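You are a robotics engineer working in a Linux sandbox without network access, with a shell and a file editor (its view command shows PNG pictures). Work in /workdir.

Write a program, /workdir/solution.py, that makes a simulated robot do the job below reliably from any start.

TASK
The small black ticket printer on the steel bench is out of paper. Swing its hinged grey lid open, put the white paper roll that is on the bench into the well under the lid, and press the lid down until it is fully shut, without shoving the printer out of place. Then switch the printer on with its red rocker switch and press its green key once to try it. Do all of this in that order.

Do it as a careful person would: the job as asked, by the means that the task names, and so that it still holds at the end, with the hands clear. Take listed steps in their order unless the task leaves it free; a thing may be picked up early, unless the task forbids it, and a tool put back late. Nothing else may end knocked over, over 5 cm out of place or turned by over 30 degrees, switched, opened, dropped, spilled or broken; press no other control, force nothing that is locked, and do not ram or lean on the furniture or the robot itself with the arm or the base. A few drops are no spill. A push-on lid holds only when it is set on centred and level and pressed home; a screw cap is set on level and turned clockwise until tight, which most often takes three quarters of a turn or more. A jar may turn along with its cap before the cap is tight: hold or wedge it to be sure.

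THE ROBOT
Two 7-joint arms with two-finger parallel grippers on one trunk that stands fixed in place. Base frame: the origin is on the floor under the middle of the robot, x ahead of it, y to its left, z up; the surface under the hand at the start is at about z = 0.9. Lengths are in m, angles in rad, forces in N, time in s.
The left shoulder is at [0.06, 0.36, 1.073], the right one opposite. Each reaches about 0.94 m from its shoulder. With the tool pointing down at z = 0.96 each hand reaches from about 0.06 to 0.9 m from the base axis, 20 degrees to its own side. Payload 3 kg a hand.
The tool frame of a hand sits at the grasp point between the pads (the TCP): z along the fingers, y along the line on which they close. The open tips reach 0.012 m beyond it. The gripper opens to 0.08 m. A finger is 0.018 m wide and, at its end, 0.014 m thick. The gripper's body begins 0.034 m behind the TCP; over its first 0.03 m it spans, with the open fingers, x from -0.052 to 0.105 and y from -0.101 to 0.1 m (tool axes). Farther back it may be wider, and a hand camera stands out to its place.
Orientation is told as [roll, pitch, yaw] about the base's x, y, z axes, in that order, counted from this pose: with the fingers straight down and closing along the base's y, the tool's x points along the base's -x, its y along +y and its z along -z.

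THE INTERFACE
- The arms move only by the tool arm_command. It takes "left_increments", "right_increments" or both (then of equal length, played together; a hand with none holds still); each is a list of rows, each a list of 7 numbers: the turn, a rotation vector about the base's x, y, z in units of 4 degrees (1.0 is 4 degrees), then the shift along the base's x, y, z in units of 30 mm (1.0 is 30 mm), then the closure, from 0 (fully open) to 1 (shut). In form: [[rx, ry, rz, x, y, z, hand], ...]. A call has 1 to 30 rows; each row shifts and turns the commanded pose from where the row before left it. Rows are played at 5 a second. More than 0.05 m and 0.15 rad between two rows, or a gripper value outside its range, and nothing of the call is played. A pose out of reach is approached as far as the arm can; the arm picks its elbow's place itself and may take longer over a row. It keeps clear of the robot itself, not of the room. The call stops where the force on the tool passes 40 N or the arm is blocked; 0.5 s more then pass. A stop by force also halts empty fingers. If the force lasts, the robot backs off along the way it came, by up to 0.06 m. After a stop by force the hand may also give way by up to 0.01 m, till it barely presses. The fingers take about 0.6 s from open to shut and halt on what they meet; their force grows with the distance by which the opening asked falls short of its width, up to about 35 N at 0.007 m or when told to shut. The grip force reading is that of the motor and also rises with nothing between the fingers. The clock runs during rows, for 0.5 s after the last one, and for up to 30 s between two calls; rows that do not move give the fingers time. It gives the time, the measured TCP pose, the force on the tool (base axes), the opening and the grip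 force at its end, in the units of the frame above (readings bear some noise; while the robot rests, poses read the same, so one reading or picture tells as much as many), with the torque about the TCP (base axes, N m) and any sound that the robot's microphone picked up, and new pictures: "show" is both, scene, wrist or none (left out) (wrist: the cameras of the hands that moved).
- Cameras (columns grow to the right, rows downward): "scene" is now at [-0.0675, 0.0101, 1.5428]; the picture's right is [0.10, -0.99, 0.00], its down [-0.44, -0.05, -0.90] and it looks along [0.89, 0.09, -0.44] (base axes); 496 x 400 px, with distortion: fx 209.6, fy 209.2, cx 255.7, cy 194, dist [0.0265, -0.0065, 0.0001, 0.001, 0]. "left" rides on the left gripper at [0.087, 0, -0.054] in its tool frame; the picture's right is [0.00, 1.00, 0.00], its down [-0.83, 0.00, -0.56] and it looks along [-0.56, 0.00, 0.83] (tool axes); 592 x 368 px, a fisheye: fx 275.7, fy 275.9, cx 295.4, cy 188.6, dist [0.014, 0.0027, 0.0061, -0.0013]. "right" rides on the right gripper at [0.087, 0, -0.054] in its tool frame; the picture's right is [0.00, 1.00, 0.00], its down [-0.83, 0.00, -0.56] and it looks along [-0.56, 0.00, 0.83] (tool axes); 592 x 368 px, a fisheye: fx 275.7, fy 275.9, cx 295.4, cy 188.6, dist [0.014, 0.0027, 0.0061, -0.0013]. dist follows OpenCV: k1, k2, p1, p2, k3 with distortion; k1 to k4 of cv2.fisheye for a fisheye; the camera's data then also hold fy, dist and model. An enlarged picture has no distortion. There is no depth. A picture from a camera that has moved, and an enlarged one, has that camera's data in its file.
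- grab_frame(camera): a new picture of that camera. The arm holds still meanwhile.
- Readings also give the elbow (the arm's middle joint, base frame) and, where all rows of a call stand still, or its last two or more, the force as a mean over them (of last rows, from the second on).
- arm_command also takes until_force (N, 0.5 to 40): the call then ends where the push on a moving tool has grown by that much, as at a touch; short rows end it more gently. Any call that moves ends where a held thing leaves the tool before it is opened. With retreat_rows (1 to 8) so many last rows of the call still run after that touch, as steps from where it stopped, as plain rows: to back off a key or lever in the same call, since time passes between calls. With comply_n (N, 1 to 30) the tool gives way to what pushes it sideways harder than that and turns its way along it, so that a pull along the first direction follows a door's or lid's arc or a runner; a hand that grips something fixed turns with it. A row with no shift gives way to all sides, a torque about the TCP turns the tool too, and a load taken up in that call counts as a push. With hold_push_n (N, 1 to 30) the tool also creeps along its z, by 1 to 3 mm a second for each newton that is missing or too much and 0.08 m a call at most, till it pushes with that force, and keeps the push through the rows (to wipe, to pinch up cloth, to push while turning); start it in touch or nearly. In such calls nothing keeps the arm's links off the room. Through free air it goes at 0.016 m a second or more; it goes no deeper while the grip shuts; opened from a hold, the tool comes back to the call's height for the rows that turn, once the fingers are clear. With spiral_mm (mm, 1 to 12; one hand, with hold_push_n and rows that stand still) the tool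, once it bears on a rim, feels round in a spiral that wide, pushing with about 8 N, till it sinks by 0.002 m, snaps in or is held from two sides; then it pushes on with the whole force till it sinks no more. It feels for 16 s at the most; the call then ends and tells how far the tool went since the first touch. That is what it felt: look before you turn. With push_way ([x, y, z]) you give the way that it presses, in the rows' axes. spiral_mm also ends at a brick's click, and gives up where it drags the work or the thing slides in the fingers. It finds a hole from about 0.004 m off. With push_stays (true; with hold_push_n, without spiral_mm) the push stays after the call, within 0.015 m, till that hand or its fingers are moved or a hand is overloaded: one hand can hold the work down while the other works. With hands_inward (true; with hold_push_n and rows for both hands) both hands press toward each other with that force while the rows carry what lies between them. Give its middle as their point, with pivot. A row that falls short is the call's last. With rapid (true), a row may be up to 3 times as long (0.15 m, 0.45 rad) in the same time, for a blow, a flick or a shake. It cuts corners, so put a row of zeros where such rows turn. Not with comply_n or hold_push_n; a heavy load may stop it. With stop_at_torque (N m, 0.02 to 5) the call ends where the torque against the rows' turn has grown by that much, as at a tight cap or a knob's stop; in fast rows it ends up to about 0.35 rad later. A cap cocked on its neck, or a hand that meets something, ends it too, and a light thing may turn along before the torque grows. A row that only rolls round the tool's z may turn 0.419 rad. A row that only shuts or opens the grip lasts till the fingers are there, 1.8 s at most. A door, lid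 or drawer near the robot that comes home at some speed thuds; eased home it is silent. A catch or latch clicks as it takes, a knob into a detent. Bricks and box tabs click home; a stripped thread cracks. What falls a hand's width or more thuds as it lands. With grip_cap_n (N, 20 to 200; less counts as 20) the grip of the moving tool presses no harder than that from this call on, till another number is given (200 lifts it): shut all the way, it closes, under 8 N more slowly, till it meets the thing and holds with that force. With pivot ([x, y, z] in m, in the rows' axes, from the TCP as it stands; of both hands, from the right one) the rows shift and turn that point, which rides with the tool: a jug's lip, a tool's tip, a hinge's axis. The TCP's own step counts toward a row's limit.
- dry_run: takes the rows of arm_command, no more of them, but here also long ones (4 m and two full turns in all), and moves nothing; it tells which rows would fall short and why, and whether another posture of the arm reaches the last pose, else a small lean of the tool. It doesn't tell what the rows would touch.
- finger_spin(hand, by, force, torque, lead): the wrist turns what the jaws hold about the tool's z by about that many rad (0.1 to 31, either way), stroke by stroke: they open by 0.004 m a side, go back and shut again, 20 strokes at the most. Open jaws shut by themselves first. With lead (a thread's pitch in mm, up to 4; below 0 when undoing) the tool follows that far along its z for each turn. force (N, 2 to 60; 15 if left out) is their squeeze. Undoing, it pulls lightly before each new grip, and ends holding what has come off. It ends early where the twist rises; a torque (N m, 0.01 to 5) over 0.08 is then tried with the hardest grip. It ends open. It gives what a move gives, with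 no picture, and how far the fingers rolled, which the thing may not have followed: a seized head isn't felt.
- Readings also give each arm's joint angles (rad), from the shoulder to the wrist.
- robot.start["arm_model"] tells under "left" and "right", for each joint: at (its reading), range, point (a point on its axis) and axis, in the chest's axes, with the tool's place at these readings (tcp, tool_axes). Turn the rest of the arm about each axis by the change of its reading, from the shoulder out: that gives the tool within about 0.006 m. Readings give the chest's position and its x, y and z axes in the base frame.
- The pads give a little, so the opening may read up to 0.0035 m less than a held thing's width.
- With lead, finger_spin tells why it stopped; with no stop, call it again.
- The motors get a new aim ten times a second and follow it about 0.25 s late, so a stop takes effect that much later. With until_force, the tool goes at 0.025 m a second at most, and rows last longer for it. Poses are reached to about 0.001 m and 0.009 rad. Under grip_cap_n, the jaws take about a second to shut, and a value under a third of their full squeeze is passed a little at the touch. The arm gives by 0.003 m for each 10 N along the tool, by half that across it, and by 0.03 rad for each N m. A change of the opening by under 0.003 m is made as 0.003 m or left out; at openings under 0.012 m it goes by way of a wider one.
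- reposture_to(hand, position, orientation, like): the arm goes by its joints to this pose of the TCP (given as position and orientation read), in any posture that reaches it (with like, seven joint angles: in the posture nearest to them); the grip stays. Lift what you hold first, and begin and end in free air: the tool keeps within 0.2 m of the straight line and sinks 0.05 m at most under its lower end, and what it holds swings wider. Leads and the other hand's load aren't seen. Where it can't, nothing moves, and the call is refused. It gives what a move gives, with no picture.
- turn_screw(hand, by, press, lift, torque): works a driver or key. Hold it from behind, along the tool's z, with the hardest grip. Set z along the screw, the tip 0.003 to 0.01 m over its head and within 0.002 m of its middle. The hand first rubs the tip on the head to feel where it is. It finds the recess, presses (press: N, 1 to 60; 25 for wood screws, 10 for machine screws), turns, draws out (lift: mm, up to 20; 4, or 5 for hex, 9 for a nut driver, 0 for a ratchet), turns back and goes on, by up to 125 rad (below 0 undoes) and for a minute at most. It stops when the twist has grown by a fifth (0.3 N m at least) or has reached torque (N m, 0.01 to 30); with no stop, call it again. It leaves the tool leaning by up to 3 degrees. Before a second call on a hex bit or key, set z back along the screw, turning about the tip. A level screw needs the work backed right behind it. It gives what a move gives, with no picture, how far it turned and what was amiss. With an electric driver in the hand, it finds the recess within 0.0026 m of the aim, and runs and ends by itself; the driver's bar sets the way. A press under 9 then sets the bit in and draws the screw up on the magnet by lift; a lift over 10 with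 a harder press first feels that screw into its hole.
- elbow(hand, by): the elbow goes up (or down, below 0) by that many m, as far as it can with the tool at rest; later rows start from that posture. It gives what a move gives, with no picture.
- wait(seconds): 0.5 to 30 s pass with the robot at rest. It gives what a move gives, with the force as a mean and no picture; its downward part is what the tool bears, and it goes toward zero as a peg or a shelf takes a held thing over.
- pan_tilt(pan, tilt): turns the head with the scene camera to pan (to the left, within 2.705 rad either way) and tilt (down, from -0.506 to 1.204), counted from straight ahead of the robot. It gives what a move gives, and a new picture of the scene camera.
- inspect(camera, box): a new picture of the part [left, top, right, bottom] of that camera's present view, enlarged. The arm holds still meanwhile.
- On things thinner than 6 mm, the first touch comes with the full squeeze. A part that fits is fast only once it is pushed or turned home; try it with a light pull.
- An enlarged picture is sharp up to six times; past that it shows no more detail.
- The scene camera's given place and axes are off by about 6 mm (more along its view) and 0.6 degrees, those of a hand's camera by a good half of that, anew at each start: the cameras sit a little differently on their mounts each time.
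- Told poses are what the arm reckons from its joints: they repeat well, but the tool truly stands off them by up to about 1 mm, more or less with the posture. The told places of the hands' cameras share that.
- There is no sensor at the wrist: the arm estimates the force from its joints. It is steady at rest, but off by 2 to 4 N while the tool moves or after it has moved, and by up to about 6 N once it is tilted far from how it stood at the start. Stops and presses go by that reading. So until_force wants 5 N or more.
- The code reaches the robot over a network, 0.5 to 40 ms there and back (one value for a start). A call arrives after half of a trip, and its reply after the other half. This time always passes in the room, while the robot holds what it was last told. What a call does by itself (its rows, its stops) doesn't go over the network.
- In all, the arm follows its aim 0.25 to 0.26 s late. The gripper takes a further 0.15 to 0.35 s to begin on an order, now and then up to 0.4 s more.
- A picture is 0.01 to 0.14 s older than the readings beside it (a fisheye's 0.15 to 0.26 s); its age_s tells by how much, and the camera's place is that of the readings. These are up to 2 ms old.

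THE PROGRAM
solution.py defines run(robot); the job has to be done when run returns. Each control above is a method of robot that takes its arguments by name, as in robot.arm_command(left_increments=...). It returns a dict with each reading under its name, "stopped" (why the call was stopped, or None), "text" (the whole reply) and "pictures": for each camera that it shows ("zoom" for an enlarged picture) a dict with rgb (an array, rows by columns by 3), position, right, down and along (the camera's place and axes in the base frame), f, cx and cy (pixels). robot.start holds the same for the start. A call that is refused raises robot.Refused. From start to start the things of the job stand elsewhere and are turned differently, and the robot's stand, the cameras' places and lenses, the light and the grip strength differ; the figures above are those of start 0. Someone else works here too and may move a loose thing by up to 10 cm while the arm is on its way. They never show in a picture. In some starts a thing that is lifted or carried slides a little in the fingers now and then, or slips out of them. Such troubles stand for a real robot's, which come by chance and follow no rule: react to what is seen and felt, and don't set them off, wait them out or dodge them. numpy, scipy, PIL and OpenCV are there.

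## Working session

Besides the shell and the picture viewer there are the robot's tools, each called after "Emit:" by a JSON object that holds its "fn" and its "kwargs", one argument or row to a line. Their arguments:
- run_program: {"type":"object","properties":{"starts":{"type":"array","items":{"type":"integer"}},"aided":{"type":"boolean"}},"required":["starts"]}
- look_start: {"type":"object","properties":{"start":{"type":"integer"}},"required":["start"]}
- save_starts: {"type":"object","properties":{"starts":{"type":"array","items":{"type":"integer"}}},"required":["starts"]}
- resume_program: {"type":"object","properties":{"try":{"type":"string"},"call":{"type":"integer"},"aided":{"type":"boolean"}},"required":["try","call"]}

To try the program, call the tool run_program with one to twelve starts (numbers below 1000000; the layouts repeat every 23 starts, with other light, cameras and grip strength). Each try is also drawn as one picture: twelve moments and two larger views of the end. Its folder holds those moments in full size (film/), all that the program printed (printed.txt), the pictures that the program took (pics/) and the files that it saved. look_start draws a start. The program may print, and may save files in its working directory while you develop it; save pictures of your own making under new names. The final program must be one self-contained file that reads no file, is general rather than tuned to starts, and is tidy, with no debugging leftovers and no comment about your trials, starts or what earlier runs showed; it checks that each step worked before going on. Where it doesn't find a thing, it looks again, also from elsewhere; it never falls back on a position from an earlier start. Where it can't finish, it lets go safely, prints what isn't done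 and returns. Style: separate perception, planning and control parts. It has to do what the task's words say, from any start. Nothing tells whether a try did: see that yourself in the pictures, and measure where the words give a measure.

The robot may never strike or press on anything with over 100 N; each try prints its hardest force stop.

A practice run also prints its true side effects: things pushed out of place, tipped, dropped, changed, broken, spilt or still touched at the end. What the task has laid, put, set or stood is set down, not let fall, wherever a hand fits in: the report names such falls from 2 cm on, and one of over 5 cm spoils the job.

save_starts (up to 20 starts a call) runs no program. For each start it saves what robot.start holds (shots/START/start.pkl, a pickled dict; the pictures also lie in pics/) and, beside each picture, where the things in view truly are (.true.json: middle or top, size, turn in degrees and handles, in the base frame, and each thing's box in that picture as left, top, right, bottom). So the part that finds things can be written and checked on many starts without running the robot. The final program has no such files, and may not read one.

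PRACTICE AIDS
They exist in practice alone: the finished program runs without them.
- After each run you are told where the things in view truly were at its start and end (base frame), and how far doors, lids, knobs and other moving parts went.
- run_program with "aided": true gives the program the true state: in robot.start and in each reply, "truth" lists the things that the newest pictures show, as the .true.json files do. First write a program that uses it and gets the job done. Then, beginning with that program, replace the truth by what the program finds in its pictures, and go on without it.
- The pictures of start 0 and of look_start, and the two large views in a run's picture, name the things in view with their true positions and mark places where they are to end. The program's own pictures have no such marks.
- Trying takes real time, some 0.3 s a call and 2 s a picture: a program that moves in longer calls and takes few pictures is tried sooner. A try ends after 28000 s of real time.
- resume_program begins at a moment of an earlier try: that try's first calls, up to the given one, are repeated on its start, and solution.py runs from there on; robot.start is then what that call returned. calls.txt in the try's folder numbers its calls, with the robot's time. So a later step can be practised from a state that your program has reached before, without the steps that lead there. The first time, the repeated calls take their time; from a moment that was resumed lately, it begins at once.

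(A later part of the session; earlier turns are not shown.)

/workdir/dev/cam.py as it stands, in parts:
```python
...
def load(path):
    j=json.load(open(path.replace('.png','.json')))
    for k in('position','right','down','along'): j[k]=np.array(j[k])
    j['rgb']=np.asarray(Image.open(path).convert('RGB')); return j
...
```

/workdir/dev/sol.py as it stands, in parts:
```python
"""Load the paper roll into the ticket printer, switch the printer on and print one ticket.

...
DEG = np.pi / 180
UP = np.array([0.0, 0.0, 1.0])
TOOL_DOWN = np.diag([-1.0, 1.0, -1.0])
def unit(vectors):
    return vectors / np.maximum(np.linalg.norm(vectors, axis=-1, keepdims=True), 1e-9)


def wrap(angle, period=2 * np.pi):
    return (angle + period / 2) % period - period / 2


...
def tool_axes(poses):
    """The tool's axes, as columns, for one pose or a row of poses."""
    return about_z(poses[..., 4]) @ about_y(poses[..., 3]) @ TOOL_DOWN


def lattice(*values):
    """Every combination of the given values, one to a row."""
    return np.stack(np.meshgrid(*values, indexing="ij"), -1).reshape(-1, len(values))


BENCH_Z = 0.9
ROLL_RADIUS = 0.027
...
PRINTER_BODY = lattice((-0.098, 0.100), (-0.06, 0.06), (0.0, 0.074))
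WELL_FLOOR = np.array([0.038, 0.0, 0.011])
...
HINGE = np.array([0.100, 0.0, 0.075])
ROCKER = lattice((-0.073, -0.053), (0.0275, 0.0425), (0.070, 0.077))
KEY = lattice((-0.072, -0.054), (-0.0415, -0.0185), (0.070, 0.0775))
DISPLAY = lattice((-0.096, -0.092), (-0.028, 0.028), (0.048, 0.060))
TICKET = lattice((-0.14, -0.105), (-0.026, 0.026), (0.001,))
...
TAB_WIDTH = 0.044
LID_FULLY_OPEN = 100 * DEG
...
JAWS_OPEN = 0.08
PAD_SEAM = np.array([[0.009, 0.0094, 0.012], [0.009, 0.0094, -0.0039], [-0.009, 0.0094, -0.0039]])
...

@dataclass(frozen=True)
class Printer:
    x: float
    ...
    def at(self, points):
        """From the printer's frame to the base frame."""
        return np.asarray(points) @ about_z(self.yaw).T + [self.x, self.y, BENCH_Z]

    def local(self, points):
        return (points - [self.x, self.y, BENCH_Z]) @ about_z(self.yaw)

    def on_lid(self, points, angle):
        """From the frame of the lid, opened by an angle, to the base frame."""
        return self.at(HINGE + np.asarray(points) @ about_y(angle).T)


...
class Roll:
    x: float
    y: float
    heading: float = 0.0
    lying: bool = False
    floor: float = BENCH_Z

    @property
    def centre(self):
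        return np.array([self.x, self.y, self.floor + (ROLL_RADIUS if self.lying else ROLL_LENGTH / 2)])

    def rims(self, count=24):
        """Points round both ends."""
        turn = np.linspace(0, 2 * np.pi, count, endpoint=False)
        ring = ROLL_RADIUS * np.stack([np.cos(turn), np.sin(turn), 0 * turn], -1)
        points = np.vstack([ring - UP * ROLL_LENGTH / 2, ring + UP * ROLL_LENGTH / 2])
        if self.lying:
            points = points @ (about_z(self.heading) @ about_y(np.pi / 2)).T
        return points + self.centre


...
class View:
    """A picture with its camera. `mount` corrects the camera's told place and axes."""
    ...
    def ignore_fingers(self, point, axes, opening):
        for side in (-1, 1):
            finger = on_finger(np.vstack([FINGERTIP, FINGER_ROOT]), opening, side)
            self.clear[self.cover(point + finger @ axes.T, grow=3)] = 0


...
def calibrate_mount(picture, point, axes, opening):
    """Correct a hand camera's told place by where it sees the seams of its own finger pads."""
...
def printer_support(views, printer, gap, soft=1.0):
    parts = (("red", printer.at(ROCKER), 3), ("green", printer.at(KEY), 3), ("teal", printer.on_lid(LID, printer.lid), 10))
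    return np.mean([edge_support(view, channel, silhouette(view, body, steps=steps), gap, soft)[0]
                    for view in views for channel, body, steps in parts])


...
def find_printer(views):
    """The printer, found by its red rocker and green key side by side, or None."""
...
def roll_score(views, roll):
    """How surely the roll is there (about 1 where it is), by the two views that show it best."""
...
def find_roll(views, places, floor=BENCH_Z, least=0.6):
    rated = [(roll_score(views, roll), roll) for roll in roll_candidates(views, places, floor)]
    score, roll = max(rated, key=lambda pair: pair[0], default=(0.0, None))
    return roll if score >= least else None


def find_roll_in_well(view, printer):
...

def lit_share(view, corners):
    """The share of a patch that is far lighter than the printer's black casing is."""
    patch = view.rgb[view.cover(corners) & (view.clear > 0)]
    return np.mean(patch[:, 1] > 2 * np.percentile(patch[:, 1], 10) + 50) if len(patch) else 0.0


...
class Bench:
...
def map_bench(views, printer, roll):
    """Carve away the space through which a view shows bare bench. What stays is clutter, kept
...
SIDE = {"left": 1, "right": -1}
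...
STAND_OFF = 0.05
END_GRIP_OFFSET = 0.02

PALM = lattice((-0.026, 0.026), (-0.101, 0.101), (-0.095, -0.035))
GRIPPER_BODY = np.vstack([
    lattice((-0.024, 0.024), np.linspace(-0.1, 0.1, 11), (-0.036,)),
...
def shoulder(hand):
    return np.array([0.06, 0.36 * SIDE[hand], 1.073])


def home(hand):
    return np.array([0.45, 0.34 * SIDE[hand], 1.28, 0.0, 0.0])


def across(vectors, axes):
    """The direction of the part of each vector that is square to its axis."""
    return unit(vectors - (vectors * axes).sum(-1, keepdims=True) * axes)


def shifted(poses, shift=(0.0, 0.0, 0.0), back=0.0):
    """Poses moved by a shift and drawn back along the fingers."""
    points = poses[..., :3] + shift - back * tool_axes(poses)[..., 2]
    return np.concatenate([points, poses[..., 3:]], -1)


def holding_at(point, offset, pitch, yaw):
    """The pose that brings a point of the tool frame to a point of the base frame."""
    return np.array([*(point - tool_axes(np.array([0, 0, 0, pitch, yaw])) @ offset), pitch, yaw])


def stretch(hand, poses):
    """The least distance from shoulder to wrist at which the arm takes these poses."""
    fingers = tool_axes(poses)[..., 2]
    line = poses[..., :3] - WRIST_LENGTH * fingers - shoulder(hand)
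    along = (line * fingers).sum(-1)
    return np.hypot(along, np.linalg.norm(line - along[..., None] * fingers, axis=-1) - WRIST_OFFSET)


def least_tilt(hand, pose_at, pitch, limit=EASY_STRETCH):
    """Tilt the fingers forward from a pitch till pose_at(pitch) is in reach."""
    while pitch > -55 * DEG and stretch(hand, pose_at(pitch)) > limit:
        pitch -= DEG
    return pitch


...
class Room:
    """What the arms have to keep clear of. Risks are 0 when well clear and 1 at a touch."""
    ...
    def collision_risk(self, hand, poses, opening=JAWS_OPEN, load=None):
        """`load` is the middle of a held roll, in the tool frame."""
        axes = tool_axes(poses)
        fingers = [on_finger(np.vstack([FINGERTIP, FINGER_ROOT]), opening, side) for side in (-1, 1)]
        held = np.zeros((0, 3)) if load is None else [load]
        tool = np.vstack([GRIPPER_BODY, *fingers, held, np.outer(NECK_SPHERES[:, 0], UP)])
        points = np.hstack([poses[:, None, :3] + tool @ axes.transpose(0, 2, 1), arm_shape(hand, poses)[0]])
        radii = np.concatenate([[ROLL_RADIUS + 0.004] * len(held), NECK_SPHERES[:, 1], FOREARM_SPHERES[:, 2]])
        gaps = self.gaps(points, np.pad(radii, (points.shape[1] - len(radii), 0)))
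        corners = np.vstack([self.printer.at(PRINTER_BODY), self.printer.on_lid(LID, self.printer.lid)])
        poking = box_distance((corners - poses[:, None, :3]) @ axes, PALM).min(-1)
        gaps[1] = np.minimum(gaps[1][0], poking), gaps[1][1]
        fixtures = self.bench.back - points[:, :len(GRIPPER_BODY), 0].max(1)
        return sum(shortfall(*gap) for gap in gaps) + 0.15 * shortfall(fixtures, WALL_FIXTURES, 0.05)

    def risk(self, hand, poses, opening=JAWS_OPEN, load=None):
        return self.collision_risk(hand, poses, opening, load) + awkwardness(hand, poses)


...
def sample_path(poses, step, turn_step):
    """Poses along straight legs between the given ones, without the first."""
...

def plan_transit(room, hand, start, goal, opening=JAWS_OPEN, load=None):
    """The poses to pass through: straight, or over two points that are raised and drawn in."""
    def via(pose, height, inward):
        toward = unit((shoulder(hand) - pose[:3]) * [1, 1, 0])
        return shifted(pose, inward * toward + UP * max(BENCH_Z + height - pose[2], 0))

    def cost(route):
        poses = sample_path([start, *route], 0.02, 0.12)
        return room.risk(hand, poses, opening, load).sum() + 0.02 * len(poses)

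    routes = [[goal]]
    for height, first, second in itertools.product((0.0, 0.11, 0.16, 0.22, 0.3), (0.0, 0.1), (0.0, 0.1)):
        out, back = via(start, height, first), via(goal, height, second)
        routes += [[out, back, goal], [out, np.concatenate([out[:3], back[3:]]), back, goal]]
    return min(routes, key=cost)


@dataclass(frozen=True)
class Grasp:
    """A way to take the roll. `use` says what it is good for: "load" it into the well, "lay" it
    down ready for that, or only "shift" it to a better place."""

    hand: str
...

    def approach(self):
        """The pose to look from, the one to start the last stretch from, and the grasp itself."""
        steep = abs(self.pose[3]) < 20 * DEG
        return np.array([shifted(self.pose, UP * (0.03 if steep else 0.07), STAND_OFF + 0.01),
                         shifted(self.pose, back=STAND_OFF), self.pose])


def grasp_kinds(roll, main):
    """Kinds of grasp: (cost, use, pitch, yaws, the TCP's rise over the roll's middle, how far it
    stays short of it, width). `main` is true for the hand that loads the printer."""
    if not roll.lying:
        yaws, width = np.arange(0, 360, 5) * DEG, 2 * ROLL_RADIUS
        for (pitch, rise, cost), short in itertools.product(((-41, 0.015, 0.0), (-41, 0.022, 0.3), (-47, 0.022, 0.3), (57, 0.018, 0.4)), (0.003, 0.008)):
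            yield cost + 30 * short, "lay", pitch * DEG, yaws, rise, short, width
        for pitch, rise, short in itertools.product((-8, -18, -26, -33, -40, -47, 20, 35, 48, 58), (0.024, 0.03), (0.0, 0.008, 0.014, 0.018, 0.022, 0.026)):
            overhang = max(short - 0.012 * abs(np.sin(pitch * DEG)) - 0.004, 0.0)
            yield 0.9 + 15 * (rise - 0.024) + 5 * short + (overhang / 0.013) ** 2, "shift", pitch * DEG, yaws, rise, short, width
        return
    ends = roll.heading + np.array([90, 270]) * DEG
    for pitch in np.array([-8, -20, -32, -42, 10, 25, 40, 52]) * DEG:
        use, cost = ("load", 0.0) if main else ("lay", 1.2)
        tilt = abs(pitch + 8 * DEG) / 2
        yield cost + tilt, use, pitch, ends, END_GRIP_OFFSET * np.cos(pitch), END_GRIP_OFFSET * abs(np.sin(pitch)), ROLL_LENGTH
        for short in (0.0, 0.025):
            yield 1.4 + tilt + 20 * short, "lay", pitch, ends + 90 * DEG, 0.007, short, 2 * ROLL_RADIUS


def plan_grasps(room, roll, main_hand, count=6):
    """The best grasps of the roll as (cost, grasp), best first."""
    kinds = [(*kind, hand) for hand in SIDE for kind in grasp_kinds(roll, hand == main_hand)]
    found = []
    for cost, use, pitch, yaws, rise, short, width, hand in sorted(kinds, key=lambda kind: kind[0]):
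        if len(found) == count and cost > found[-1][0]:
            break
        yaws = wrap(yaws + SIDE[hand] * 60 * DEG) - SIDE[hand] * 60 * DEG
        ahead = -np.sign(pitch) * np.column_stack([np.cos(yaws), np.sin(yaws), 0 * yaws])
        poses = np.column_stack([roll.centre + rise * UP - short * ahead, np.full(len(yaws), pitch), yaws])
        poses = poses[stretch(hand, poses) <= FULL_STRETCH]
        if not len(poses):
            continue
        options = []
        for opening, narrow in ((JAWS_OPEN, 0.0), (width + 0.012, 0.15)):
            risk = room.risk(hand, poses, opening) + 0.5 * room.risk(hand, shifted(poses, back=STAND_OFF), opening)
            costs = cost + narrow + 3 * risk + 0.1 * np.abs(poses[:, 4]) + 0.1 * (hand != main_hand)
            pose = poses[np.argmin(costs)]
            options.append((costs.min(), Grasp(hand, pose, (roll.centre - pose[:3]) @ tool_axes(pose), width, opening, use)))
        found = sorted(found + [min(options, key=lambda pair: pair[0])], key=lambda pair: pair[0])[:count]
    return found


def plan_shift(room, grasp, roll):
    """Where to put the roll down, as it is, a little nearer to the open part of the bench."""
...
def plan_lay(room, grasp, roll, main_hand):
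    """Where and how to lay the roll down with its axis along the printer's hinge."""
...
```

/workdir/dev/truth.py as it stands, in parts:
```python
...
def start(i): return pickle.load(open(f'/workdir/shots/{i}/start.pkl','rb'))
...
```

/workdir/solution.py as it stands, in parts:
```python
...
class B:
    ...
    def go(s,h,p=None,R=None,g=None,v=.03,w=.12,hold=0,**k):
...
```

```bash
cd /workdir; python - <<'EOF'
s=open('src/d_plan.py').read()
a=s.index('def plan_transit'); b=s.index('@dataclass(frozen=True)\nclass Grasp')
s=s[:a]+'''def plan_transit(room, hand, start, goal, opening=JAWS_OPEN, load=None):
    """The poses to pass through: straight, or over points that are raised and drawn in.
    A load is kept low where that is possible."""
    def via(pose, height, inward):
        toward = unit((shoulder(hand) - pose[:3]) * [1, 1, 0])
        return shifted(pose, inward * toward + UP * max(BENCH_Z + height - pose[2], 0))

    def cost(route):
        poses = sample_path([start, *route], 0.02, 0.1)
        height = 0.0 if load is None else 0.2 * (poses[:, 2] - BENCH_Z).sum()
        return room.risk(hand, poses, opening, load).sum() + 0.01 * len(poses) + height

    routes = [[goal]]
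    for height, first, second in itertools.product((0.075, 0.11, 0.16, 0.22, 0.3), (0.0, 0.1), (0.0, 0.1)):
        out, back = via(start, height, first), via(goal, height, second)
        routes += [[out, goal], [back, goal], [out, back, goal],
                   [out, np.concatenate([out[:3], back[3:]]), back, goal],
                   [out, np.concatenate([back[:3], out[3:]]), back, goal]]
    return min(routes, key=cost)


'''+s[b:]
a=s.index('    def approach(self)'); b=s.index('def grasp_kinds')
s=s[:a]+'''    @property
    def outlook(self):
        """The pose from which the hand's camera sees the roll well."""
        return shifted(self.pose, UP * (0.07 if self.pose[3] < -20 * DEG else 0.03), STAND_OFF + 0.01)


'''+s[b:]
s=s.replace("[ROLL_RADIUS + 0.004] * len(held)","[0.038] * len(held)")
s=s.replace('''def plan_grasps(room, roll, main_hand, count=6):
    """The best grasps of the roll as (cost, grasp), best first."""
    kinds = [(*kind, hand) for hand in SIDE for kind''','''def plan_grasps(room, roll, main_hand, hands=SIDE, count=4):
    """The best grasps of the roll as (cost, grasp), best first."""
    kinds = [(*kind, hand) for hand in hands for kind''')
s=s.rstrip()+'''


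def facing(printer, point, pitch):
    """The pose at a point with the jaws along the printer's hinge."""
    return np.array([*point, pitch, printer.yaw])


def main_hand_for(printer):
    return min(SIDE, key=lambda hand: stretch(hand, facing(printer, printer.at(HINGE), 0.0)))


def in_reach(hand, pose_at, pitch):
    return pose_at(least_tilt(hand, pose_at, pitch))


def printer_outlook(hand, printer):
    return in_reach(hand, lambda pitch: facing(printer, printer.at([-0.012, 0.0, 0.235]), pitch), -10 * DEG)


def display_outlook(printer):
    return facing(printer, printer.at([-0.1, 0.0, 0.14]), -15 * DEG)


def plan_load(hand, printer, offset):
    """Poses that bring the roll in from the side, clear of the keys: beside the well, over it,
    just above its floor, and on it."""
    places = ([-0.04, 0.125 * -SIDE[hand], 0.08], [0.0, 0.0, 0.083], [0.0, 0.0, 0.018], [0.0, 0.0, 0.0])
    middles = printer.at(WELL_FLOOR + UP * ROLL_RADIUS + places)
    return [in_reach(hand, lambda pitch: holding_at(middle, offset, pitch, printer.yaw), -8 * DEG) for middle in middles]


def plan_swing(hand, printer, first, last):
    """Poses that hold the lid's tab by its sides from one angle to another. The hand tilts with
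    the lid as far as its reach allows; from there on the tab turns between the pads."""
    def pinch(angle, pitch):
        turned = angle - (pitch - TAB_PITCH)
        return shifted(facing(printer, printer.on_lid([-0.119 - 0.0046 * turned, 0.0, 0.015], angle), pitch), back=0.005)

    upright = least_tilt(hand, lambda pitch: pinch(LID_STAYS_UP, pitch), -12 * DEG)
    angles = np.linspace(first, last, int(abs(last - first) / (2.5 * DEG)) + 2)
    return [pinch(angle, min(TAB_PITCH + angle, upright)) for angle in angles]


def plan_push_back(printer):
    """Poses in which the shut fingers push the raised lid's underside until it is fully open."""
    angles = np.linspace(LID_STAYS_UP - 17 * DEG, LID_FULLY_OPEN - 4 * DEG, 9)
    return [facing(printer, printer.on_lid([-0.1, 0.0, -0.012], angle), -35 * DEG) for angle in angles]


def plan_draw_forward(hand, printer):
    """Poses in which the fingers, astride the tab, reach over the open lid's edge and draw it
    forward to where the tab can be pinched."""
    def hook(radius, angle):
        point = printer.on_lid([-radius, 0.0, 0.022], angle)
        return in_reach(hand, lambda pitch: facing(printer, point, pitch), -45 * DEG + (LID_FULLY_OPEN - angle) / 2)

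    angles = np.linspace(LID_FULLY_OPEN, LID_STAYS_UP - 4 * DEG, 5)
    return [hook(0.155, LID_STAYS_UP - 10 * DEG), hook(0.145, LID_FULLY_OPEN), *(hook(0.124, angle) for angle in angles)]


def plan_press(printer, point):
    """The pose that puts the lowest edge of the shut fingers on a point of the printer."""
    return holding_at(printer.at(point), PAD_SEAM[0] * [1, 0, 1], -15 * DEG, printer.yaw)


'''
s=s.replace("END_GRIP_OFFSET = 0.02\n","END_GRIP_OFFSET = 0.02\nTAB_PITCH = -28 * DEG\nLID_STAYS_UP = 80 * DEG\n")
open('src/d_plan.py','w').write(s)
EOF
cat > src/e_arms.py <<'EOF'
# ======================================================================================
# Control
# ======================================================================================

QUICK, SLOW, CREEP = 0.04, 0.015, 0.005  # the length of a row
ROW_SHIFT, ROW_TURN, CALL_ROWS = 0.03, 4 * DEG, 30


class Trouble(Exception):
    """A step of the job can't be done."""


class Arms:
    """Moves the hands through poses, works their jaws and takes pictures."""

    def __init__(self, robot):
        self.robot = robot
        self.reading = robot.start
        self.pose = {hand: np.zeros(5) for hand in SIDE}
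        self.axes = {}
        self.opening = {hand: self.width(hand) for hand in SIDE}
        self.mount = {}
        for hand in SIDE:
            self.resync(hand)
            self.mount[hand] = calibrate_mount(robot.start["pictures"][hand], *self.measured(hand), self.width(hand))

    def measured(self, hand):
        turn = Rotation.from_euler("xyz", self.reading[f"{hand}_orientation"])
        return np.array(self.reading[f"{hand}_position"]), turn.as_matrix() @ TOOL_DOWN

    def width(self, hand):
        return self.reading[f"{hand}_gripper_width"]

    def holds(self, hand, width):
        return -0.009 < self.width(hand) - width < 0.005

    def heard_click(self):
        return "click" in self.reading["text"]

    def resync(self, hand):
        """Take the pose where the hand is as the one that further rows start from."""
        point, self.axes[hand] = self.measured(hand)
        turn = self.axes[hand] @ TOOL_DOWN
        yaw = self.pose[hand][4] + wrap(np.arctan2(-turn[0, 1], turn[1, 1]) - self.pose[hand][4])
        self.pose[hand] = np.array([*point, np.arctan2(-turn[2, 0], turn[2, 2]), yaw])

    def increments(self, hand, poses):
        axes = np.concatenate([[self.axes[hand]], tool_axes(poses)])
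        turns = Rotation.from_matrix(axes[1:] @ axes[:-1].transpose(0, 2, 1)).as_rotvec()
        shifts = np.diff(np.vstack([self.pose[hand], poses])[:, :3], axis=0)
        closure = np.full(len(poses), np.clip(1 - self.opening[hand] / JAWS_OPEN, 0, 1))
        return {f"{hand}_increments": np.column_stack([turns / ROW_TURN, shifts / ROW_SHIFT, closure]).tolist()}

    def can_follow(self, hand, poses):
        path = sample_path([self.pose[hand], *poses], 0.04, 0.14)
        path = path[np.linspace(0, len(path) - 1, min(len(path), CALL_ROWS)).round().astype(int)]
        return "every row is in reach" in self.robot.dry_run(**self.increments(hand, path))["text"]

    def move(self, hand, *poses, step=QUICK, touch=None):
        """Go through some poses. False if a touch, a lost load or the arm's reach ended it early."""
        path = sample_path([self.pose[hand], *poses, poses[-1]], step, min(6 * step, 0.13))
        guard = {} if touch is None else {"until_force": touch}
        for part in np.array_split(path, -(-len(path) // CALL_ROWS)):
            self.reading = self.robot.arm_command(**self.increments(hand, part), **guard)
            self.pose[hand], self.axes[hand] = part[-1], tool_axes(part[-1])
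            if self.reading["stopped"] or "out of reach" in self.reading["text"]:
                self.resync(hand)
                return False
        return True

    def correct_drift(self, hand):
        if np.linalg.norm(self.measured(hand)[0] - self.pose[hand][:3]) > 0.002:
            self.resync(hand)

    def reposture(self, hand, pose):
        """Go to a pose by the joints, to the posture that is most like the one at the start."""
        self.reading = self.robot.reposture_to(hand=hand, position=pose[:3].tolist(), orientation=[0.0, *pose[3:].tolist()],
                                               like=list(self.robot.start[f"{hand}_joint angles"]))
        self.pose[hand] = pose
        self.resync(hand)

    def grip(self, hand, opening, force=200):
        if opening != self.opening[hand]:
            self.opening[hand] = opening
            self.reading = self.robot.arm_command(**self.increments(hand, self.pose[hand][None]), grip_cap_n=force)
            self.axes[hand] = tool_axes(self.pose[hand])

    def view(self, camera, picture):
        if camera not in SIDE:
            return View(picture)
        view = View(picture, self.mount[camera])
        view.ignore_fingers(*self.measured(camera), self.width(camera))
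        return view

    def look(self, camera):
        return self.view(camera, self.robot.grab_frame(camera=camera)["pictures"][camera])

    def first_views(self):
        return [self.view(camera, picture) for camera, picture in self.robot.start["pictures"].items()]


EOF
cat > src/f_job.py <<'EOF'
TRIES = 3
ROLL_TRIES = 12
TOUCH = 7
TAB_GRIP = 20
LID_OPEN, LID_SHUT = 86 * DEG, 7 * DEG
LID_TOP = np.array([0.0, 0.0, 0.0815])
SURVEY_POSES = (("right", [0.55, -0.1, 1.24, 10 * DEG, 0.0]), ("left", [0.6, 0.12, 1.25, 0.0, 0.0]),
                ("right", [0.72, -0.15, 1.22, -10 * DEG, 20 * DEG]), ("left", [0.5, 0.25, 1.25, 30 * DEG, -20 * DEG]))


class Job:
    """The steps of the job. Each checks its own result and raises Trouble if it can't be had."""

    def __init__(self, robot):
        self.arms = Arms(robot)
        self.printer = self.roll = self.bench = self.hand = None
        self.carrier = None

    # Getting about

    def room(self, with_roll=True):
        loose = self.roll if with_roll and self.roll and self.roll.floor == BENCH_Z else None
        return Room(self.bench, self.printer, loose)

    def travel(self, hand, goal, load=None):
        """Take a hand to a pose, round whatever is in the way. False if it lost its load."""
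        arms = self.arms
        for other in SIDE:
            if other != hand and arms.pose[other][2] < BENCH_Z + 0.3:
                self.travel(other, home(other))
        for _ in range(2):
            route = [goal]
            if self.bench:
                route = plan_transit(self.room(load is None), hand, arms.pose[hand], goal, arms.width(hand), load)
            if arms.can_follow(hand, route) and arms.move(hand, *route):
                arms.correct_drift(hand)
                return True
            if load is not None and arms.width(hand) < ROLL_RADIUS:
                return False
            arms.move(hand, shifted(arms.pose[hand], UP * max(BENCH_Z + 0.2 - arms.pose[hand][2], 0), back=0.04), step=SLOW)
            arms.reposture(hand, np.array([*home(hand)[:3], *goal[3:]]))
        raise Trouble(f"the {hand} hand can't get to where it is needed")

    # Finding things

    def outlooks(self):
        """Fresh views of the bench, from where the cameras are and then from other places."""
        yield [self.arms.look(camera) for camera in ("scene", *SIDE)]
        for hand, pose in SURVEY_POSES:
            self.arms.grip(hand, JAWS_OPEN)
            self.travel(hand, np.array(pose))
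            views = [self.arms.look(hand)]
            self.travel(hand, home(hand))
            yield views + [self.arms.look("scene")]

    def search_printer(self):
        for views in self.outlooks():
            if printer := find_printer(views):
                return printer
        raise Trouble("the printer is not to be seen")

    def inspect_printer(self):
        """Look at the printer from close by, and bring its place and its lid's angle up to date."""
        for _ in range(TRIES):
            self.arms.grip(self.hand, JAWS_OPEN)
            self.travel(self.hand, printer_outlook(self.hand, self.printer))
            view = self.arms.look(self.hand)
            expected, self.printer = self.printer, find_printer([view]) or self.search_printer()
            if np.hypot(self.printer.x - expected.x, self.printer.y - expected.y) < 0.015:
                return view
        raise Trouble("the printer's place is not clear")

    def search_roll(self):
        if self.printer.lid > LID_OPEN and (roll := find_roll_in_well(self.inspect_printer(), self.printer)):
            return roll
        places, seen = bench_places(self.printer, self.bench), []
        for views in self.outlooks():
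            seen += views
            if roll := find_roll(views, places, least=0.85):
                return roll
        if roll := find_roll(seen, places):
            return roll
        raise Trouble("the roll is not to be seen")

    def look_at_roll(self, hand):
        """Bring the roll's place up to date. True if it is where it was thought to be."""
        expected, view = self.roll, self.arms.look(hand)
        if expected.floor > BENCH_Z:
            self.roll = find_roll_in_well(view, self.printer)
        else:
            places = bench_places(self.printer, self.bench)
            self.roll = find_roll([view], places[np.linalg.norm(places - expected.centre[:2], axis=1) < 0.13])
        return bool(self.roll) and self.roll.lying == expected.lying and np.linalg.norm(self.roll.centre - expected.centre) < 0.015

    def survey(self):
        views = self.arms.first_views()
        self.printer = find_printer(views) or self.search_printer()
        self.hand = main_hand_for(self.printer)
        for hand in SIDE:
            if hand != self.hand:
                self.travel(hand, home(hand))
                views.append(self.arms.look(hand))
        self.roll = find_roll(views, bench_places(self.printer), least=0.8)
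        self.bench = map_bench(views, self.printer, self.roll)

    # Handling the roll

    def choose_grasp(self, hands=SIDE):
        self.roll = self.roll or self.search_roll()
        options = plan_grasps(self.room(False), self.roll, self.hand, hands)
        if not options or options[0][0] > WORST_GRASP:
            raise Trouble("the roll is out of reach")
        return options[0][1]

    def take_roll(self, grasp):
        """Close in on the roll, looking again on the way. Gives the grasp that holds it, or None."""
        arms, hand = self.arms, grasp.hand
        arms.grip(hand, JAWS_OPEN)
        self.travel(hand, grasp.outlook)
        if not self.look_at_roll(hand):
            return None
        grasp = self.choose_grasp([hand])
        if grasp.use == "load" and self.printer.lid < LID_OPEN:
            return None
        arms.grip(hand, grasp.opening)
        self.travel(hand, shifted(grasp.pose, back=STAND_OFF))
        if roll_score([arms.look(hand)], self.roll) < 0.3:
            return None
        arms.move(hand, grasp.pose, step=CREEP, touch=TOUCH)
        if np.linalg.norm(arms.pose[hand][:3] - grasp.pose[:3]) < 0.008:
            arms.grip(hand, 0.0)
            if arms.holds(hand, grasp.width):
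                self.carrier = hand
                return replace(grasp, pose=arms.pose[hand])
        self.let_go(hand, grasp.opening)
        return None

    def let_go(self, hand, opening=JAWS_OPEN):
        self.arms.grip(hand, opening)
        self.carrier = None
        self.arms.move(hand, shifted(self.arms.pose[hand], UP * 0.025, STAND_OFF), step=SLOW)

    def carry(self, grasp, *poses):
        """Lift the roll and take it through some poses. False if it slipped out."""
        arms, hand = self.arms, grasp.hand
        lift = 0.03 if self.roll.floor == BENCH_Z else 0.085
        return (arms.move(hand, shifted(grasp.pose, UP * lift), step=SLOW) and self.travel(hand, poses[0], grasp.offset)
                and (len(poses) == 1 or arms.move(hand, *poses[1:], step=SLOW)) and arms.holds(hand, grasp.width))

    def set_down(self, hand, pose):
        """Lower the roll till it bears on something. True if that is at about the expected pose."""
        self.arms.move(hand, shifted(pose, -0.008 * UP), step=CREEP * 0.8, touch=6)
        return self.arms.pose[hand][2] - pose[2] < 0.02

    def move_roll(self, grasp):
        """Put the held roll down in a better place on the bench."""
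        arms, hand, room = self.arms, grasp.hand, self.room(False)
        if grasp.use == "shift":
            pose, placed = plan_shift(room, grasp, self.roll)
        else:
            pose, placed = plan_lay(room, grasp, self.roll, self.hand)
        if grasp.use == "shift" and self.roll.floor == BENCH_Z:
            arrived = arms.move(hand, shifted(grasp.pose, 0.006 * UP), shifted(pose, 0.006 * UP), step=SLOW)
        else:
            arrived = self.carry(grasp, shifted(pose, 0.022 * UP))
        self.roll = replace(placed, x=arms.pose[hand][0], y=arms.pose[hand][1])
        if arrived:
            self.set_down(hand, pose)
            self.roll = placed
        self.let_go(hand)
        self.look_at_roll(hand)

    def put_in_well(self, grasp):
        *way, seat = plan_load(grasp.hand, self.printer, grasp.offset)
        if self.carry(grasp, *way):
            self.set_down(grasp.hand, seat)
        self.let_go(grasp.hand, grasp.width + 0.006)
        self.roll = None

    def roll_is_seated(self):
        roll = self.roll
        return roll.floor > BENCH_Z and roll.lying and abs(wrap(roll.heading - self.printer.yaw - 90 * DEG, np.pi)) < 20 * DEG

    def ready_roll(self):
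        """Get the roll to lie where the main hand can take it by its ends."""
        for _ in range(ROLL_TRIES):
            grasp = self.choose_grasp()
            if grasp.use == "load":
                return
            if grasp := self.take_roll(grasp):
                self.move_roll(grasp)
        raise Trouble("the roll can't be laid ready")

    def load_roll(self):
        for _ in range(ROLL_TRIES):
            self.roll = self.roll or self.search_roll()
            if self.roll_is_seated():
                return
            if grasp := self.take_roll(self.choose_grasp()):
                (self.put_in_well if grasp.use == "load" else self.move_roll)(grasp)
        raise Trouble("the roll can't be got into the well")

    # Working the printer

    def swing_lid(self, swing):
        """Pinch the tab at the first pose, lead it through the others and let go."""
        arms, hand = self.arms, self.hand
        if arms.move(hand, swing[0], step=CREEP, touch=TOUCH + 2):
            arms.grip(hand, 0.0, TAB_GRIP)
            if arms.holds(hand, TAB_WIDTH):
                arms.move(hand, *swing[1:], step=SLOW)
        arms.grip(hand, TAB_WIDTH + 0.022)
        arms.move(hand, shifted(arms.pose[hand], 0.01 * UP, back=0.03), step=SLOW)

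    def open_lid(self):
        arms, hand = self.arms, self.hand
        self.inspect_printer()
        for _ in range(TRIES):
            if self.printer.lid < 60 * DEG:
                swing = plan_swing(hand, self.printer, 0.0, LID_STAYS_UP)
                arms.grip(hand, TAB_WIDTH + 0.022)
                self.travel(hand, shifted(swing[0], back=0.035))
                self.swing_lid(swing)
                self.printer = replace(self.printer, lid=LID_STAYS_UP)
            push = plan_push_back(self.printer)
            self.travel(hand, shifted(push[0], back=0.03))
            arms.grip(hand, 0.0)
            arms.move(hand, *push, step=CREEP, touch=TOUCH + 2)
            arms.move(hand, shifted(arms.pose[hand], back=0.04), step=SLOW)
            self.inspect_printer()
            if self.printer.lid > LID_OPEN:
                return
        raise Trouble("the lid doesn't open")

    def press(self, point, depth, force):
        """Press on a point of the printer. Gives how deep the fingers got, and whether it clicked."""
        arms, hand = self.arms, self.hand
        pose = plan_press(self.printer, point)
        arms.grip(hand, 0.0)
        self.travel(hand, shifted(pose, 0.025 * UP))
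        arms.move(hand, shifted(pose, -depth * UP), step=CREEP * 0.8, touch=force)
        result = pose[2] - arms.measured(hand)[0][2], arms.heard_click()
        arms.move(hand, shifted(pose, 0.03 * UP), step=SLOW)
        return result

    def shut_lid(self):
        arms, hand = self.arms, self.hand
        for attempt in range(TRIES):
            if self.printer.lid > 45 * DEG:
                above, *draw = plan_draw_forward(hand, self.printer)
                arms.grip(hand, TAB_WIDTH + 0.024)
                self.travel(hand, above)
                arms.move(hand, *draw, step=CREEP * 2)
                self.swing_lid(plan_swing(hand, self.printer, LID_STAYS_UP, 2 * DEG))
                self.inspect_printer()
            if self.printer.lid < 45 * DEG:
                depth, _ = self.press(LID_TOP, 0.008, 14 + 6 * attempt)
                self.inspect_printer()
                if depth > -0.0015 and self.printer.lid < LID_SHUT:
                    return
        raise Trouble("the lid doesn't shut")

    def look_at_front(self, patch):
        self.travel(self.hand, display_outlook(self.printer))
        return lit_share(self.arms.look(self.hand), self.printer.at(patch))

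    def switch_on(self):
        for attempt in range(TRIES):
            self.press(ROCKER.mean(0) * [1, 1, 0] + [0.0065, 0.0, 0.079], 0.006 + 0.002 * attempt, 10 + 3 * attempt)
            if self.look_at_front(DISPLAY) > 0.05:
                return
            self.inspect_printer()
        raise Trouble("the display stays dark")

    def print_ticket(self):
        for attempt in range(TRIES):
            _, clicked = self.press(KEY.mean(0) * [1, 1, 0] + [0.0, 0.0, 0.0775], 0.007 + 0.002 * attempt, 11 + 3 * attempt)
            self.travel(self.hand, display_outlook(self.printer))
            self.arms.robot.wait(seconds=1.5)
            if self.look_at_front(TICKET) > 0.2:
                return
            if clicked:
                raise Trouble("the key was pressed, but no ticket came out")
            self.inspect_printer()
        raise Trouble("the key doesn't go down")

    def withdraw(self):
        """Put down what is held, and take the hands away."""
        arms = self.arms
        if hand := self.carrier:
            arms.move(hand, shifted(arms.pose[hand], UP * (BENCH_Z + 0.015 - arms.pose[hand][2])), step=CREEP, touch=TOUCH)
            self.let_go(hand)
        for hand in SIDE:
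            if arms.pose[hand][2] < BENCH_Z + 0.3:
                self.travel(hand, home(hand))


def run(robot):
    job = Job(robot)
    steps = [("find the things", job.survey), ("lay the roll ready", job.ready_roll), ("open the lid", job.open_lid),
             ("put the roll into the well", job.load_roll), ("shut the lid", job.shut_lid),
             ("switch the printer on", job.switch_on), ("print a ticket", job.print_ticket)]
    try:
        while steps:
            steps[0][1]()
            steps.pop(0)
    except (Trouble, robot.Refused) as trouble:
        print(f"Stopped, as {trouble}. Not done: {', '.join(name for name, _ in steps)}.")
    try:
        job.withdraw()
    except (Trouble, robot.Refused) as trouble:
        print(f"Not done: take the hands away ({trouble}).")
    if not steps:
        print("The roll is loaded, the printer is on, and it has printed a ticket.")
EOF
python - <<'EOF'
s=open('/workdir/src/c_roll.py').read()
s=s.replace('''def lit_share''','''def bench_places(printer, bench=None):
    """The places (x, y) at which the roll may be."""
    back = bench.back if bench else printer.x + 0.225
    places = lattice(np.arange(0.25, back - 0.008, 0.007), np.arange(-0.45, 0.55, 0.007), (BENCH_Z,))
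    beside = (np.abs(printer.local(places)[:, :2]) > PRINTER_BODY.max(0)[:2] + 0.015).any(1)
    return places[beside, :2]


def lit_share''')
open('/workdir/src/c_roll.py','w').write(s)
s=open('/workdir/src/d_plan.py').read()
s=s.replace("TAB_PITCH =","WORST_GRASP = 12.0\nTAB_PITCH =")
open('/workdir/src/d_plan.py','w').write(s)
EOF
cat > dev/z_dev.py <<'EOF'


# ---- development log ----
import time as _time, pickle as _pickle, functools as _ft, traceback as _tb
_SHORT={'ticket paper roll':'roll','ticket printer':'prn','printer lid':'lid','measuring jug':'jug','printer power switch':'sw','green print key':'key'}
_seen={}
def _truth(r):
    out=[]
    for t in r.get('truth',[]) or []:
        n=_SHORT.get(t['name'])
        if not n: continue
        v=t['now'] if 'now' in t else (t['centre'],t.get('yaw'),t.get('tilt'))
        if _seen.get(n)!=v: out.append('%s=%s'%(n,v))
        _seen[n]=v
    return ' TRUE '+' '.join(out) if out else ''
def _swivel(h,r):
    ax=Rotation.from_euler('xyz',r[h+'_orientation']).as_matrix()@TOOL_DOWN
    e=np.array(r[h+'_elbow'])-shoulder(h); fl=np.array(r[h+'_position'])-.207*ax[:,2]-shoulder(h)
    w=fl-.088*across(unit(fl-e),ax[:,2]); n=unit(w); up=across(UP,n)
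    return np.degrees(np.arctan2(e@np.cross(up,n)*SIDE[h],e@up))
class _Proxy:
    def __init__(s,r): s.r=r; s.start=r.start; s.Refused=r.Refused; s.n=0
    def __getattr__(s,name):
        f=getattr(s.r,name)
        def g(**k):
            r=f(**k); s.n+=1
            if name=='dry_run':
                if 'every row is in reach' not in r['text']: print('  #%d dry'%s.n,r['text'][:500].replace('\n',' '))
                return r
            if 't' not in r or 'right_position' not in r:
                print('  #%d %s %s%s'%(s.n,name,k.get('camera',''),_truth(r))); return r
            h=k.get('hand') or ('left' if 'left_increments' in k else 'right')
            note=' '.join(l for l in r['text'].split('\n') if 'out of reach' in l or 'heard' in l.lower())
            print('  #%d %s %s%s t%.0f p%s o%s F%s w%.4f sw%.0f q%s %s %s%s'%(s.n,name[:3],h[0],len(k.get(h+'_increments',[])),r['t'],r[h+'_position'],np.degrees(r[h+'_orientation']).round().astype(int).tolist(),
                  np.round(r[h+'_force']).astype(int).tolist(),r[h+'_gripper_width'],_swivel(h,r),np.round(r[h+'_joint angles'],1).tolist()[3:],(r['stopped'] or '')[:110],note[:120],_truth(r)))
            return r
        return g
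def _fmt(v):
    if isinstance(v,Printer): return 'Printer(%.4f %.4f yaw %.1f lid %.0f)'%(v.x,v.y,v.yaw/DEG,v.lid/DEG)
    if isinstance(v,Roll): return 'Roll(%.4f %.4f %s floor %.3f)'%(v.x,v.y,'lying %.0f'%(v.heading/DEG%180) if v.lying else 'standing',v.floor)
    if isinstance(v,Grasp): return 'Grasp(%s %s %s %.0f %.0f open %.3f)'%(v.hand,v.use,v.pose[:3].round(3).tolist(),v.pose[3]/DEG,v.pose[4]/DEG,v.opening)
    if isinstance(v,Bench): return 'Bench(%.2f %.2f %.2f)'%(v.back,v.right,v.left)
    if isinstance(v,(tuple,list)): return '['+', '.join(map(_fmt,v[:2]))+']'
    if isinstance(v,(float,np.floating)): return '%.4f'%v
    return str(v)[:40]
def _trace(name,extra=None):
    f=globals()[name]
    def g(*a,**k):
        r=f(*a,**k); print('>',name,_fmt(r),extra(r,*a) if extra and r else ''); return r
    globals()[name]=g
_trace('find_printer',lambda r,v:'support %.2f'%printer_support(v,r,.003)); _trace('find_roll',lambda r,v,*a:'score %.2f'%roll_score(v,r))
for _n in('map_bench','plan_grasps','lit_share'): _trace(_n)
def _method(name):
    f=getattr(Job,name)
    def g(self,*a,**k):
        print('==',name,*map(_fmt,a)); r=f(self,*a,**k)
        if r is not None and not isinstance(r,View): print('== end',name,_fmt(r))
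        return r
    setattr(Job,name,g)
for _n in 'survey ready_roll open_lid load_roll shut_lid switch_on print_ticket withdraw take_roll move_roll put_in_well search_roll search_printer press swing_lid set_down'.split(): _method(_n)
_look=Arms.look
def _look2(self,camera):
    v=_look(self,camera); n=self.robot.n
    if camera in SIDE: _pickle.dump(dict(mount=self.mount[camera],measured=self.measured(camera),width=self.width(camera),truth=dict(_seen)),open('look_%03d.pkl'%n,'wb'))
    return v
Arms.look=_look2
_run=run
def run(robot):
    print(_truth(robot.start))
    try: _run(_Proxy(robot))
    except Exception: print(_tb.format_exc())
EOF
cat > dev/build.sh <<'EOF'
cd /workdir; cat src/[a-y]_*.py > dev/sol.py
if [ "$1" = dev ]; then cat dev/sol.py dev/z_dev.py > solution.py; fi
if [ "$1" = final ]; then cp dev/sol.py solution.py; fi
EOF
bash dev/build.sh dev; python -c "import solution"
```

```text
(no output)
```

Emit:
{"fn": "run_program", "kwargs": {
  "starts": [3,10],
  "aided": true
}}

```text
start 3: the program ran to its end; ended at 142 s after 108 calls; force stops 0; side effects: none; picture: runs/012_start3/film.png
truly, at the start (base frame, m): printer lid middle [0.78, -0.16, 0.979], turned to -0.0 degrees (shut 0.0, open 100.0); ticket paper roll middle [0.768, 0.011, 0.93], turned 27.0 degrees; printer power switch middle [0.684, -0.125, 0.975], turned to 8.0 degrees (shut 8.0, open -8.0); green print key middle [0.684, -0.19, 0.974], slid to -0.0 (shut 0.0, open 0.004); measuring jug middle [0.57, 0.235, 0.972], turned -110.0 degrees
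truly, at the end (base frame, m): printer lid middle [0.78, -0.16, 0.979], turned to -0.0 degrees (shut 0.0, open 100.0); ticket paper roll middle [0.792, -0.159, 0.938], turned 1.0 degrees; printer power switch middle [0.684, -0.125, 0.975], turned to -8.0 degrees (shut 8.0, open -8.0); green print key middle [0.684, -0.19, 0.974], slid to -0.0 (shut 0.0, open 0.004); measuring jug middle [0.57, 0.235, 0.972], turned -110.0 degrees; pine disinfectant bottle middle [0.695, 0.389, 0.934], turned 74.0 degrees; microfibre cloth middle [0.342, 0.513, 0.903], its own corners [[0.232, 0.627, 0.903], [0.226, 0.41, 0.904], [0.446, 0.403, 0.903], [0.451, 0.621, 0.904]], 100% lying open; pine disinfectant bottle middle [0.709, 0.461, 0.934], turned -106.0 degrees
truly, parts that move: printer lid turns from 0 (shut) to 100 (open) degrees: -0 at the start, -0 to 96.4 on the way, -0 at the end; printer power switch turns from 8 (shut) to -8 (open) degrees: 8 at the start, -8 to 8 on the way, -8 at the end; green print key slides from 0 (shut) to 4 (open) mm: -0 at the start, -0 to 3.4 on the way, -0 at the end; price checker switch turns from 8 (shut) to -8 (open) degrees: -8 at the start, -8 to -8 on the way, -8 at the end
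 q[1.7, -0.5, 0.8, 0.6] stopped in row 10 (right hand): the force on the tool changed by as much as was asked; the commanded pose now  
  #84 arm r3 t118 p[0.7503, -0.1583, 1.0249] o[0, -15, 1] F[-1, -3, -1] w0.0000 sw15 q[1.6, -0.4, 0.8, 0.5]  
== end press [-0.0009, False]
  #85 arm r1 t119 p[0.7504, -0.1582, 1.0249] o[0, -15, 1] F[-1, -3, -2] w0.0794 sw15 q[1.6, -0.4, 0.8, 0.5]  
  #87 arm r4 t121 p[0.7319, -0.1588, 1.1351] o[0, -10, 1] F[2, -1, 1] w0.0794 sw14 q[1.5, -0.3, 1.2, 0.4]  
  #88 grab_frame right
> find_printer Printer(0.7436 -0.1582 yaw 0.9 lid 0) support 0.92
== switch_on
== press [-0.0565  0.035   0.079 ] 0.0060 10
  #89 arm r1 t123 p[0.7319, -0.1586, 1.1346] o[0, -10, 1] F[2, 0, 1] w0.0000 sw14 q[1.5, -0.3, 1.2, 0.4]  
  #91 arm r5 t124 p[0.6926, -0.1235, 1.0168] o[0, -15, 1] F[0, 1, 2] w0.0000 sw12 q[1.8, -0.4, 0.8, 0.6]  
  #92 arm r9 t127 p[0.6936, -0.1233, 0.9926] o[0, -15, 1] F[0, -1, 2] w0.0000 sw12 q[1.9, -0.4, 0.7, 0.6] stopped in row 9 (right hand): the force on the tool changed by as much as was asked; the commanded pose now l heard: click TRUE sw=-8.0
  #93 arm r4 t128 p[0.6922, -0.124, 1.0232] o[0, -15, 1] F[1, -2, 0] w0.0000 sw12 q[1.8, -0.4, 0.8, 0.6]  
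== end press [0.0003, True]
  #95 arm r3 t129 p[0.6437, -0.1606, 1.0398] o[0, -15, 1] F[0, -2, 2] w0.0000 sw5 q[2.1, -0.3, 0.7, 0.5]  
  #96 grab_frame right
> lit_share 0.4186 
== print_ticket
== press [-0.063  -0.03    0.0775] 0.0070 11
  #98 arm r3 t130 p[0.6868, -0.19, 1.0159] o[0, -15, 1] F[1, 0, 0] w0.0000 sw9 q[2.0, -0.3, 0.7, 0.5]  
  #99 arm r10 t133 p[0.687, -0.1889, 0.9896] o[0, -15, 1] F[0, -1, 2] w0.0000 sw10 q[2.0, -0.4, 0.6, 0.5] stopped in row 10 (right hand): the force on the tool changed by as much as was asked; the commanded pose now  heard: click TRUE key=0.0034
  #100 arm r4 t134 p[0.6869, -0.1895, 1.0204] o[0, -15, 1] F[-1, 0, 0] w0.0000 sw8 q[2.0, -0.3, 0.7, 0.5]   TRUE key=-0.0
== end press [0.0018, True]
  #102 arm r3 t136 p[0.6442, -0.16, 1.0395] o[0, -15, 1] F[1, -2, 1] w0.0000 sw5 q[2.1, -0.3, 0.7, 0.5]  
  #103 wai r0 t138 p[0.6444, -0.1602, 1.0394] o[0, -15, 1] F[0, -2, 1] w0.0000 sw5 q[2.1, -0.3, 0.7, 0.5]  
  #105 arm r2 t139 p[0.6444, -0.1602, 1.0393] o[0, -15, 1] F[0, -2, 1] w0.0000 sw5 q[2.1, -0.3, 0.7, 0.5]  
  #106 grab_frame right
> lit_share 0.3886 
== withdraw
  #108 arm r10 t142 p[0.4503, -0.3395, 1.2792] o[0, 0, 0] F[-1, -1, 3] w0.0000 sw-12 q[2.0, 0.1, 1.6, -0.1]  
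The roll is loaded, the printer is on, and it has printed a ticket.

start 10: the program ran to its end; ended at 143 s after 105 calls; force stops 1, the hardest at 40 N; side effects: none; picture: runs/012_start10/film.png
truly, at the start (base frame, m): printer lid middle [0.78, -0.16, 0.979], turned to -0.0 degrees (shut 0.0, open 100.0); ticket paper roll middle [0.54, -0.067, 0.93], turned -44.0 degrees; printer power switch middle [0.684, -0.125, 0.975], turned to 8.0 degrees (shut 8.0, open -8.0); green print key middle [0.684, -0.19, 0.974], slid to -0.0 (shut 0.0, open 0.004); measuring jug middle [0.57, 0.235, 0.972], turned -110.0 degrees; ticket printer middle [0.747, -0.16, 0.937], turned -90.0 degrees
truly, at the end (base frame, m): printer lid middle [0.781, -0.161, 0.979], turned to -0.0 degrees (shut 0.0, open 100.0); ticket paper roll middle [0.79, -0.161, 0.938], turned 0.0 degrees; printer power switch middle [0.685, -0.125, 0.975], turned to -8.0 degrees (shut 8.0, open -8.0); green print key middle [0.685, -0.19, 0.974], slid to -0.0 (shut 0.0, open 0.004); measuring jug middle [0.57, 0.235, 0.972], turned -110.0 degrees; pine disinfectant bottle middle [0.695, 0.389, 0.934], turned 74.0 degrees; microfibre cloth middle [0.342, 0.513, 0.903], its own corners [[0.232, 0.627, 0.903], [0.226, 0.41, 0.904], [0.446, 0.403, 0.903], [0.451, 0.621, 0.904]], 100% lying open; pine disinfectant bottle middle [0.709, 0.461, 0.934], turned -106.0 degrees
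truly, parts that move: printer lid turns from 0 (shut) to 100 (open) degrees: -0 at the start, -0 to 98.4 on the way, -0 at the end; printer power switch turns from 8 (shut) to -8 (open) degrees: 8 at the start, -8 to 8 on the way, -8 at the end; green print key slides from 0 (shut) to 4 (open) mm: -0 at the start, -0 to 4 on the way, -0 at the end; price checker switch turns from 8 (shut) to -8 (open) degrees: -8 at the start, -8 to -8 on the way, -8 at the end
, 0, 0] w0.0000 sw6 q[1.7, -0.2, 0.8, 0.4]  
  #80 arm r10 t118 p[0.7526, -0.161, 0.9967] o[0, -15, 0] F[0, 1, 1] w0.0000 sw6 q[1.7, -0.2, 0.7, 0.4] stopped in row 10 (right hand): the force on the tool changed by as much as was asked; the commanded pose now  
  #81 arm r3 t119 p[0.7534, -0.1608, 1.0249] o[0, -15, 0] F[0, 0, 0] w0.0000 sw6 q[1.6, -0.2, 0.8, 0.4]  
== end press [-0.0013, False]
  #82 arm r1 t121 p[0.7535, -0.1609, 1.0249] o[0, -15, 0] F[0, 0, 0] w0.0799 sw6 q[1.6, -0.2, 0.8, 0.4]  
  #84 arm r4 t122 p[0.7356, -0.1604, 1.1348] o[0, -10, 0] F[0, 0, 0] w0.0799 sw6 q[1.4, -0.2, 1.2, 0.4]  
  #85 grab_frame right
> find_printer Printer(0.7476 -0.1602 yaw -0.2 lid 0) support 0.96
== switch_on
== press [-0.0565  0.035   0.079 ] 0.0060 10
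  #86 arm r1 t124 p[0.7357, -0.1603, 1.1346] o[0, -10, 0] F[0, 0, 0] w0.0000 sw6 q[1.4, -0.2, 1.2, 0.4]  
  #88 arm r5 t126 p[0.6972, -0.1246, 1.0179] o[0, -15, 0] F[0, -1, 0] w0.0000 sw5 q[1.8, -0.2, 0.7, 0.5]  
  #89 arm r9 t128 p[0.6982, -0.1253, 0.9927] o[0, -15, 0] F[-1, 1, 1] w0.0059 sw5 q[1.8, -0.3, 0.7, 0.5] stopped in row 9 (right hand): the force on the tool passed its limit at 40 N (the readings are from after the heard: click TRUE sw=-8.0
  #90 arm r4 t129 p[0.6968, -0.1251, 1.0229] o[0, -15, 0] F[0, -1, 2] w0.0000 sw4 q[1.8, -0.2, 0.8, 0.5]  
== end press [0.0002, True]
  #92 arm r3 t131 p[0.6477, -0.1601, 1.0398] o[0, -15, 0] F[0, 0, -1] w0.0000 sw2 q[2.1, -0.2, 0.7, 0.5]  
  #93 grab_frame right
> lit_share 0.4303 
== print_ticket
== press [-0.063  -0.03    0.0775] 0.0070 11
  #95 arm r3 t132 p[0.6904, -0.1904, 1.0162] o[0, -15, 0] F[0, 0, 0] w0.0000 sw3 q[2.0, -0.2, 0.7, 0.4]  
  #96 arm r10 t134 p[0.6902, -0.1899, 0.9894] o[0, -15, 0] F[-3, -1, 9] w0.0000 sw3 q[2.0, -0.2, 0.6, 0.4]  heard: click TRUE key=0.004
  #97 arm r4 t136 p[0.6898, -0.1902, 1.0208] o[0, -15, 0] F[0, 0, -1] w0.0000 sw3 q[2.0, -0.2, 0.7, 0.4]   TRUE key=-0.0
== end press [0.0020, True]
  #99 arm r3 t137 p[0.6474, -0.1597, 1.0393] o[0, -15, 0] F[0, 0, -1] w0.0000 sw2 q[2.1, -0.2, 0.7, 0.5]  
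  #100 wai r0 t139 p[0.6476, -0.1599, 1.0391] o[0, -15, 0] F[0, -1, -1] w0.0000 sw2 q[2.1, -0.2, 0.7, 0.5]  
  #102 arm r2 t140 p[0.6476, -0.1598, 1.0391] o[0, -15, 0] F[0, 0, -1] w0.0000 sw2 q[2.1, -0.2, 0.7, 0.5]  
  #103 grab_frame right
> lit_share 0.5177 
== withdraw
  #105 arm r10 t143 p[0.449, -0.3401, 1.28] o[0, 0, 0] F[0, 0, 0] w0.0000 sw-1 q[2.0, 0.0, 1.6, 0.0]  
The roll is loaded, the printer is on, and it has printed a ticket.
```

```bash
ls /workdir/runs
```

```text
003_start0
004_start0
005_start0
006_start0
007_start0
008_start0
009_start0
010_start0
012_start10
012_start3
```

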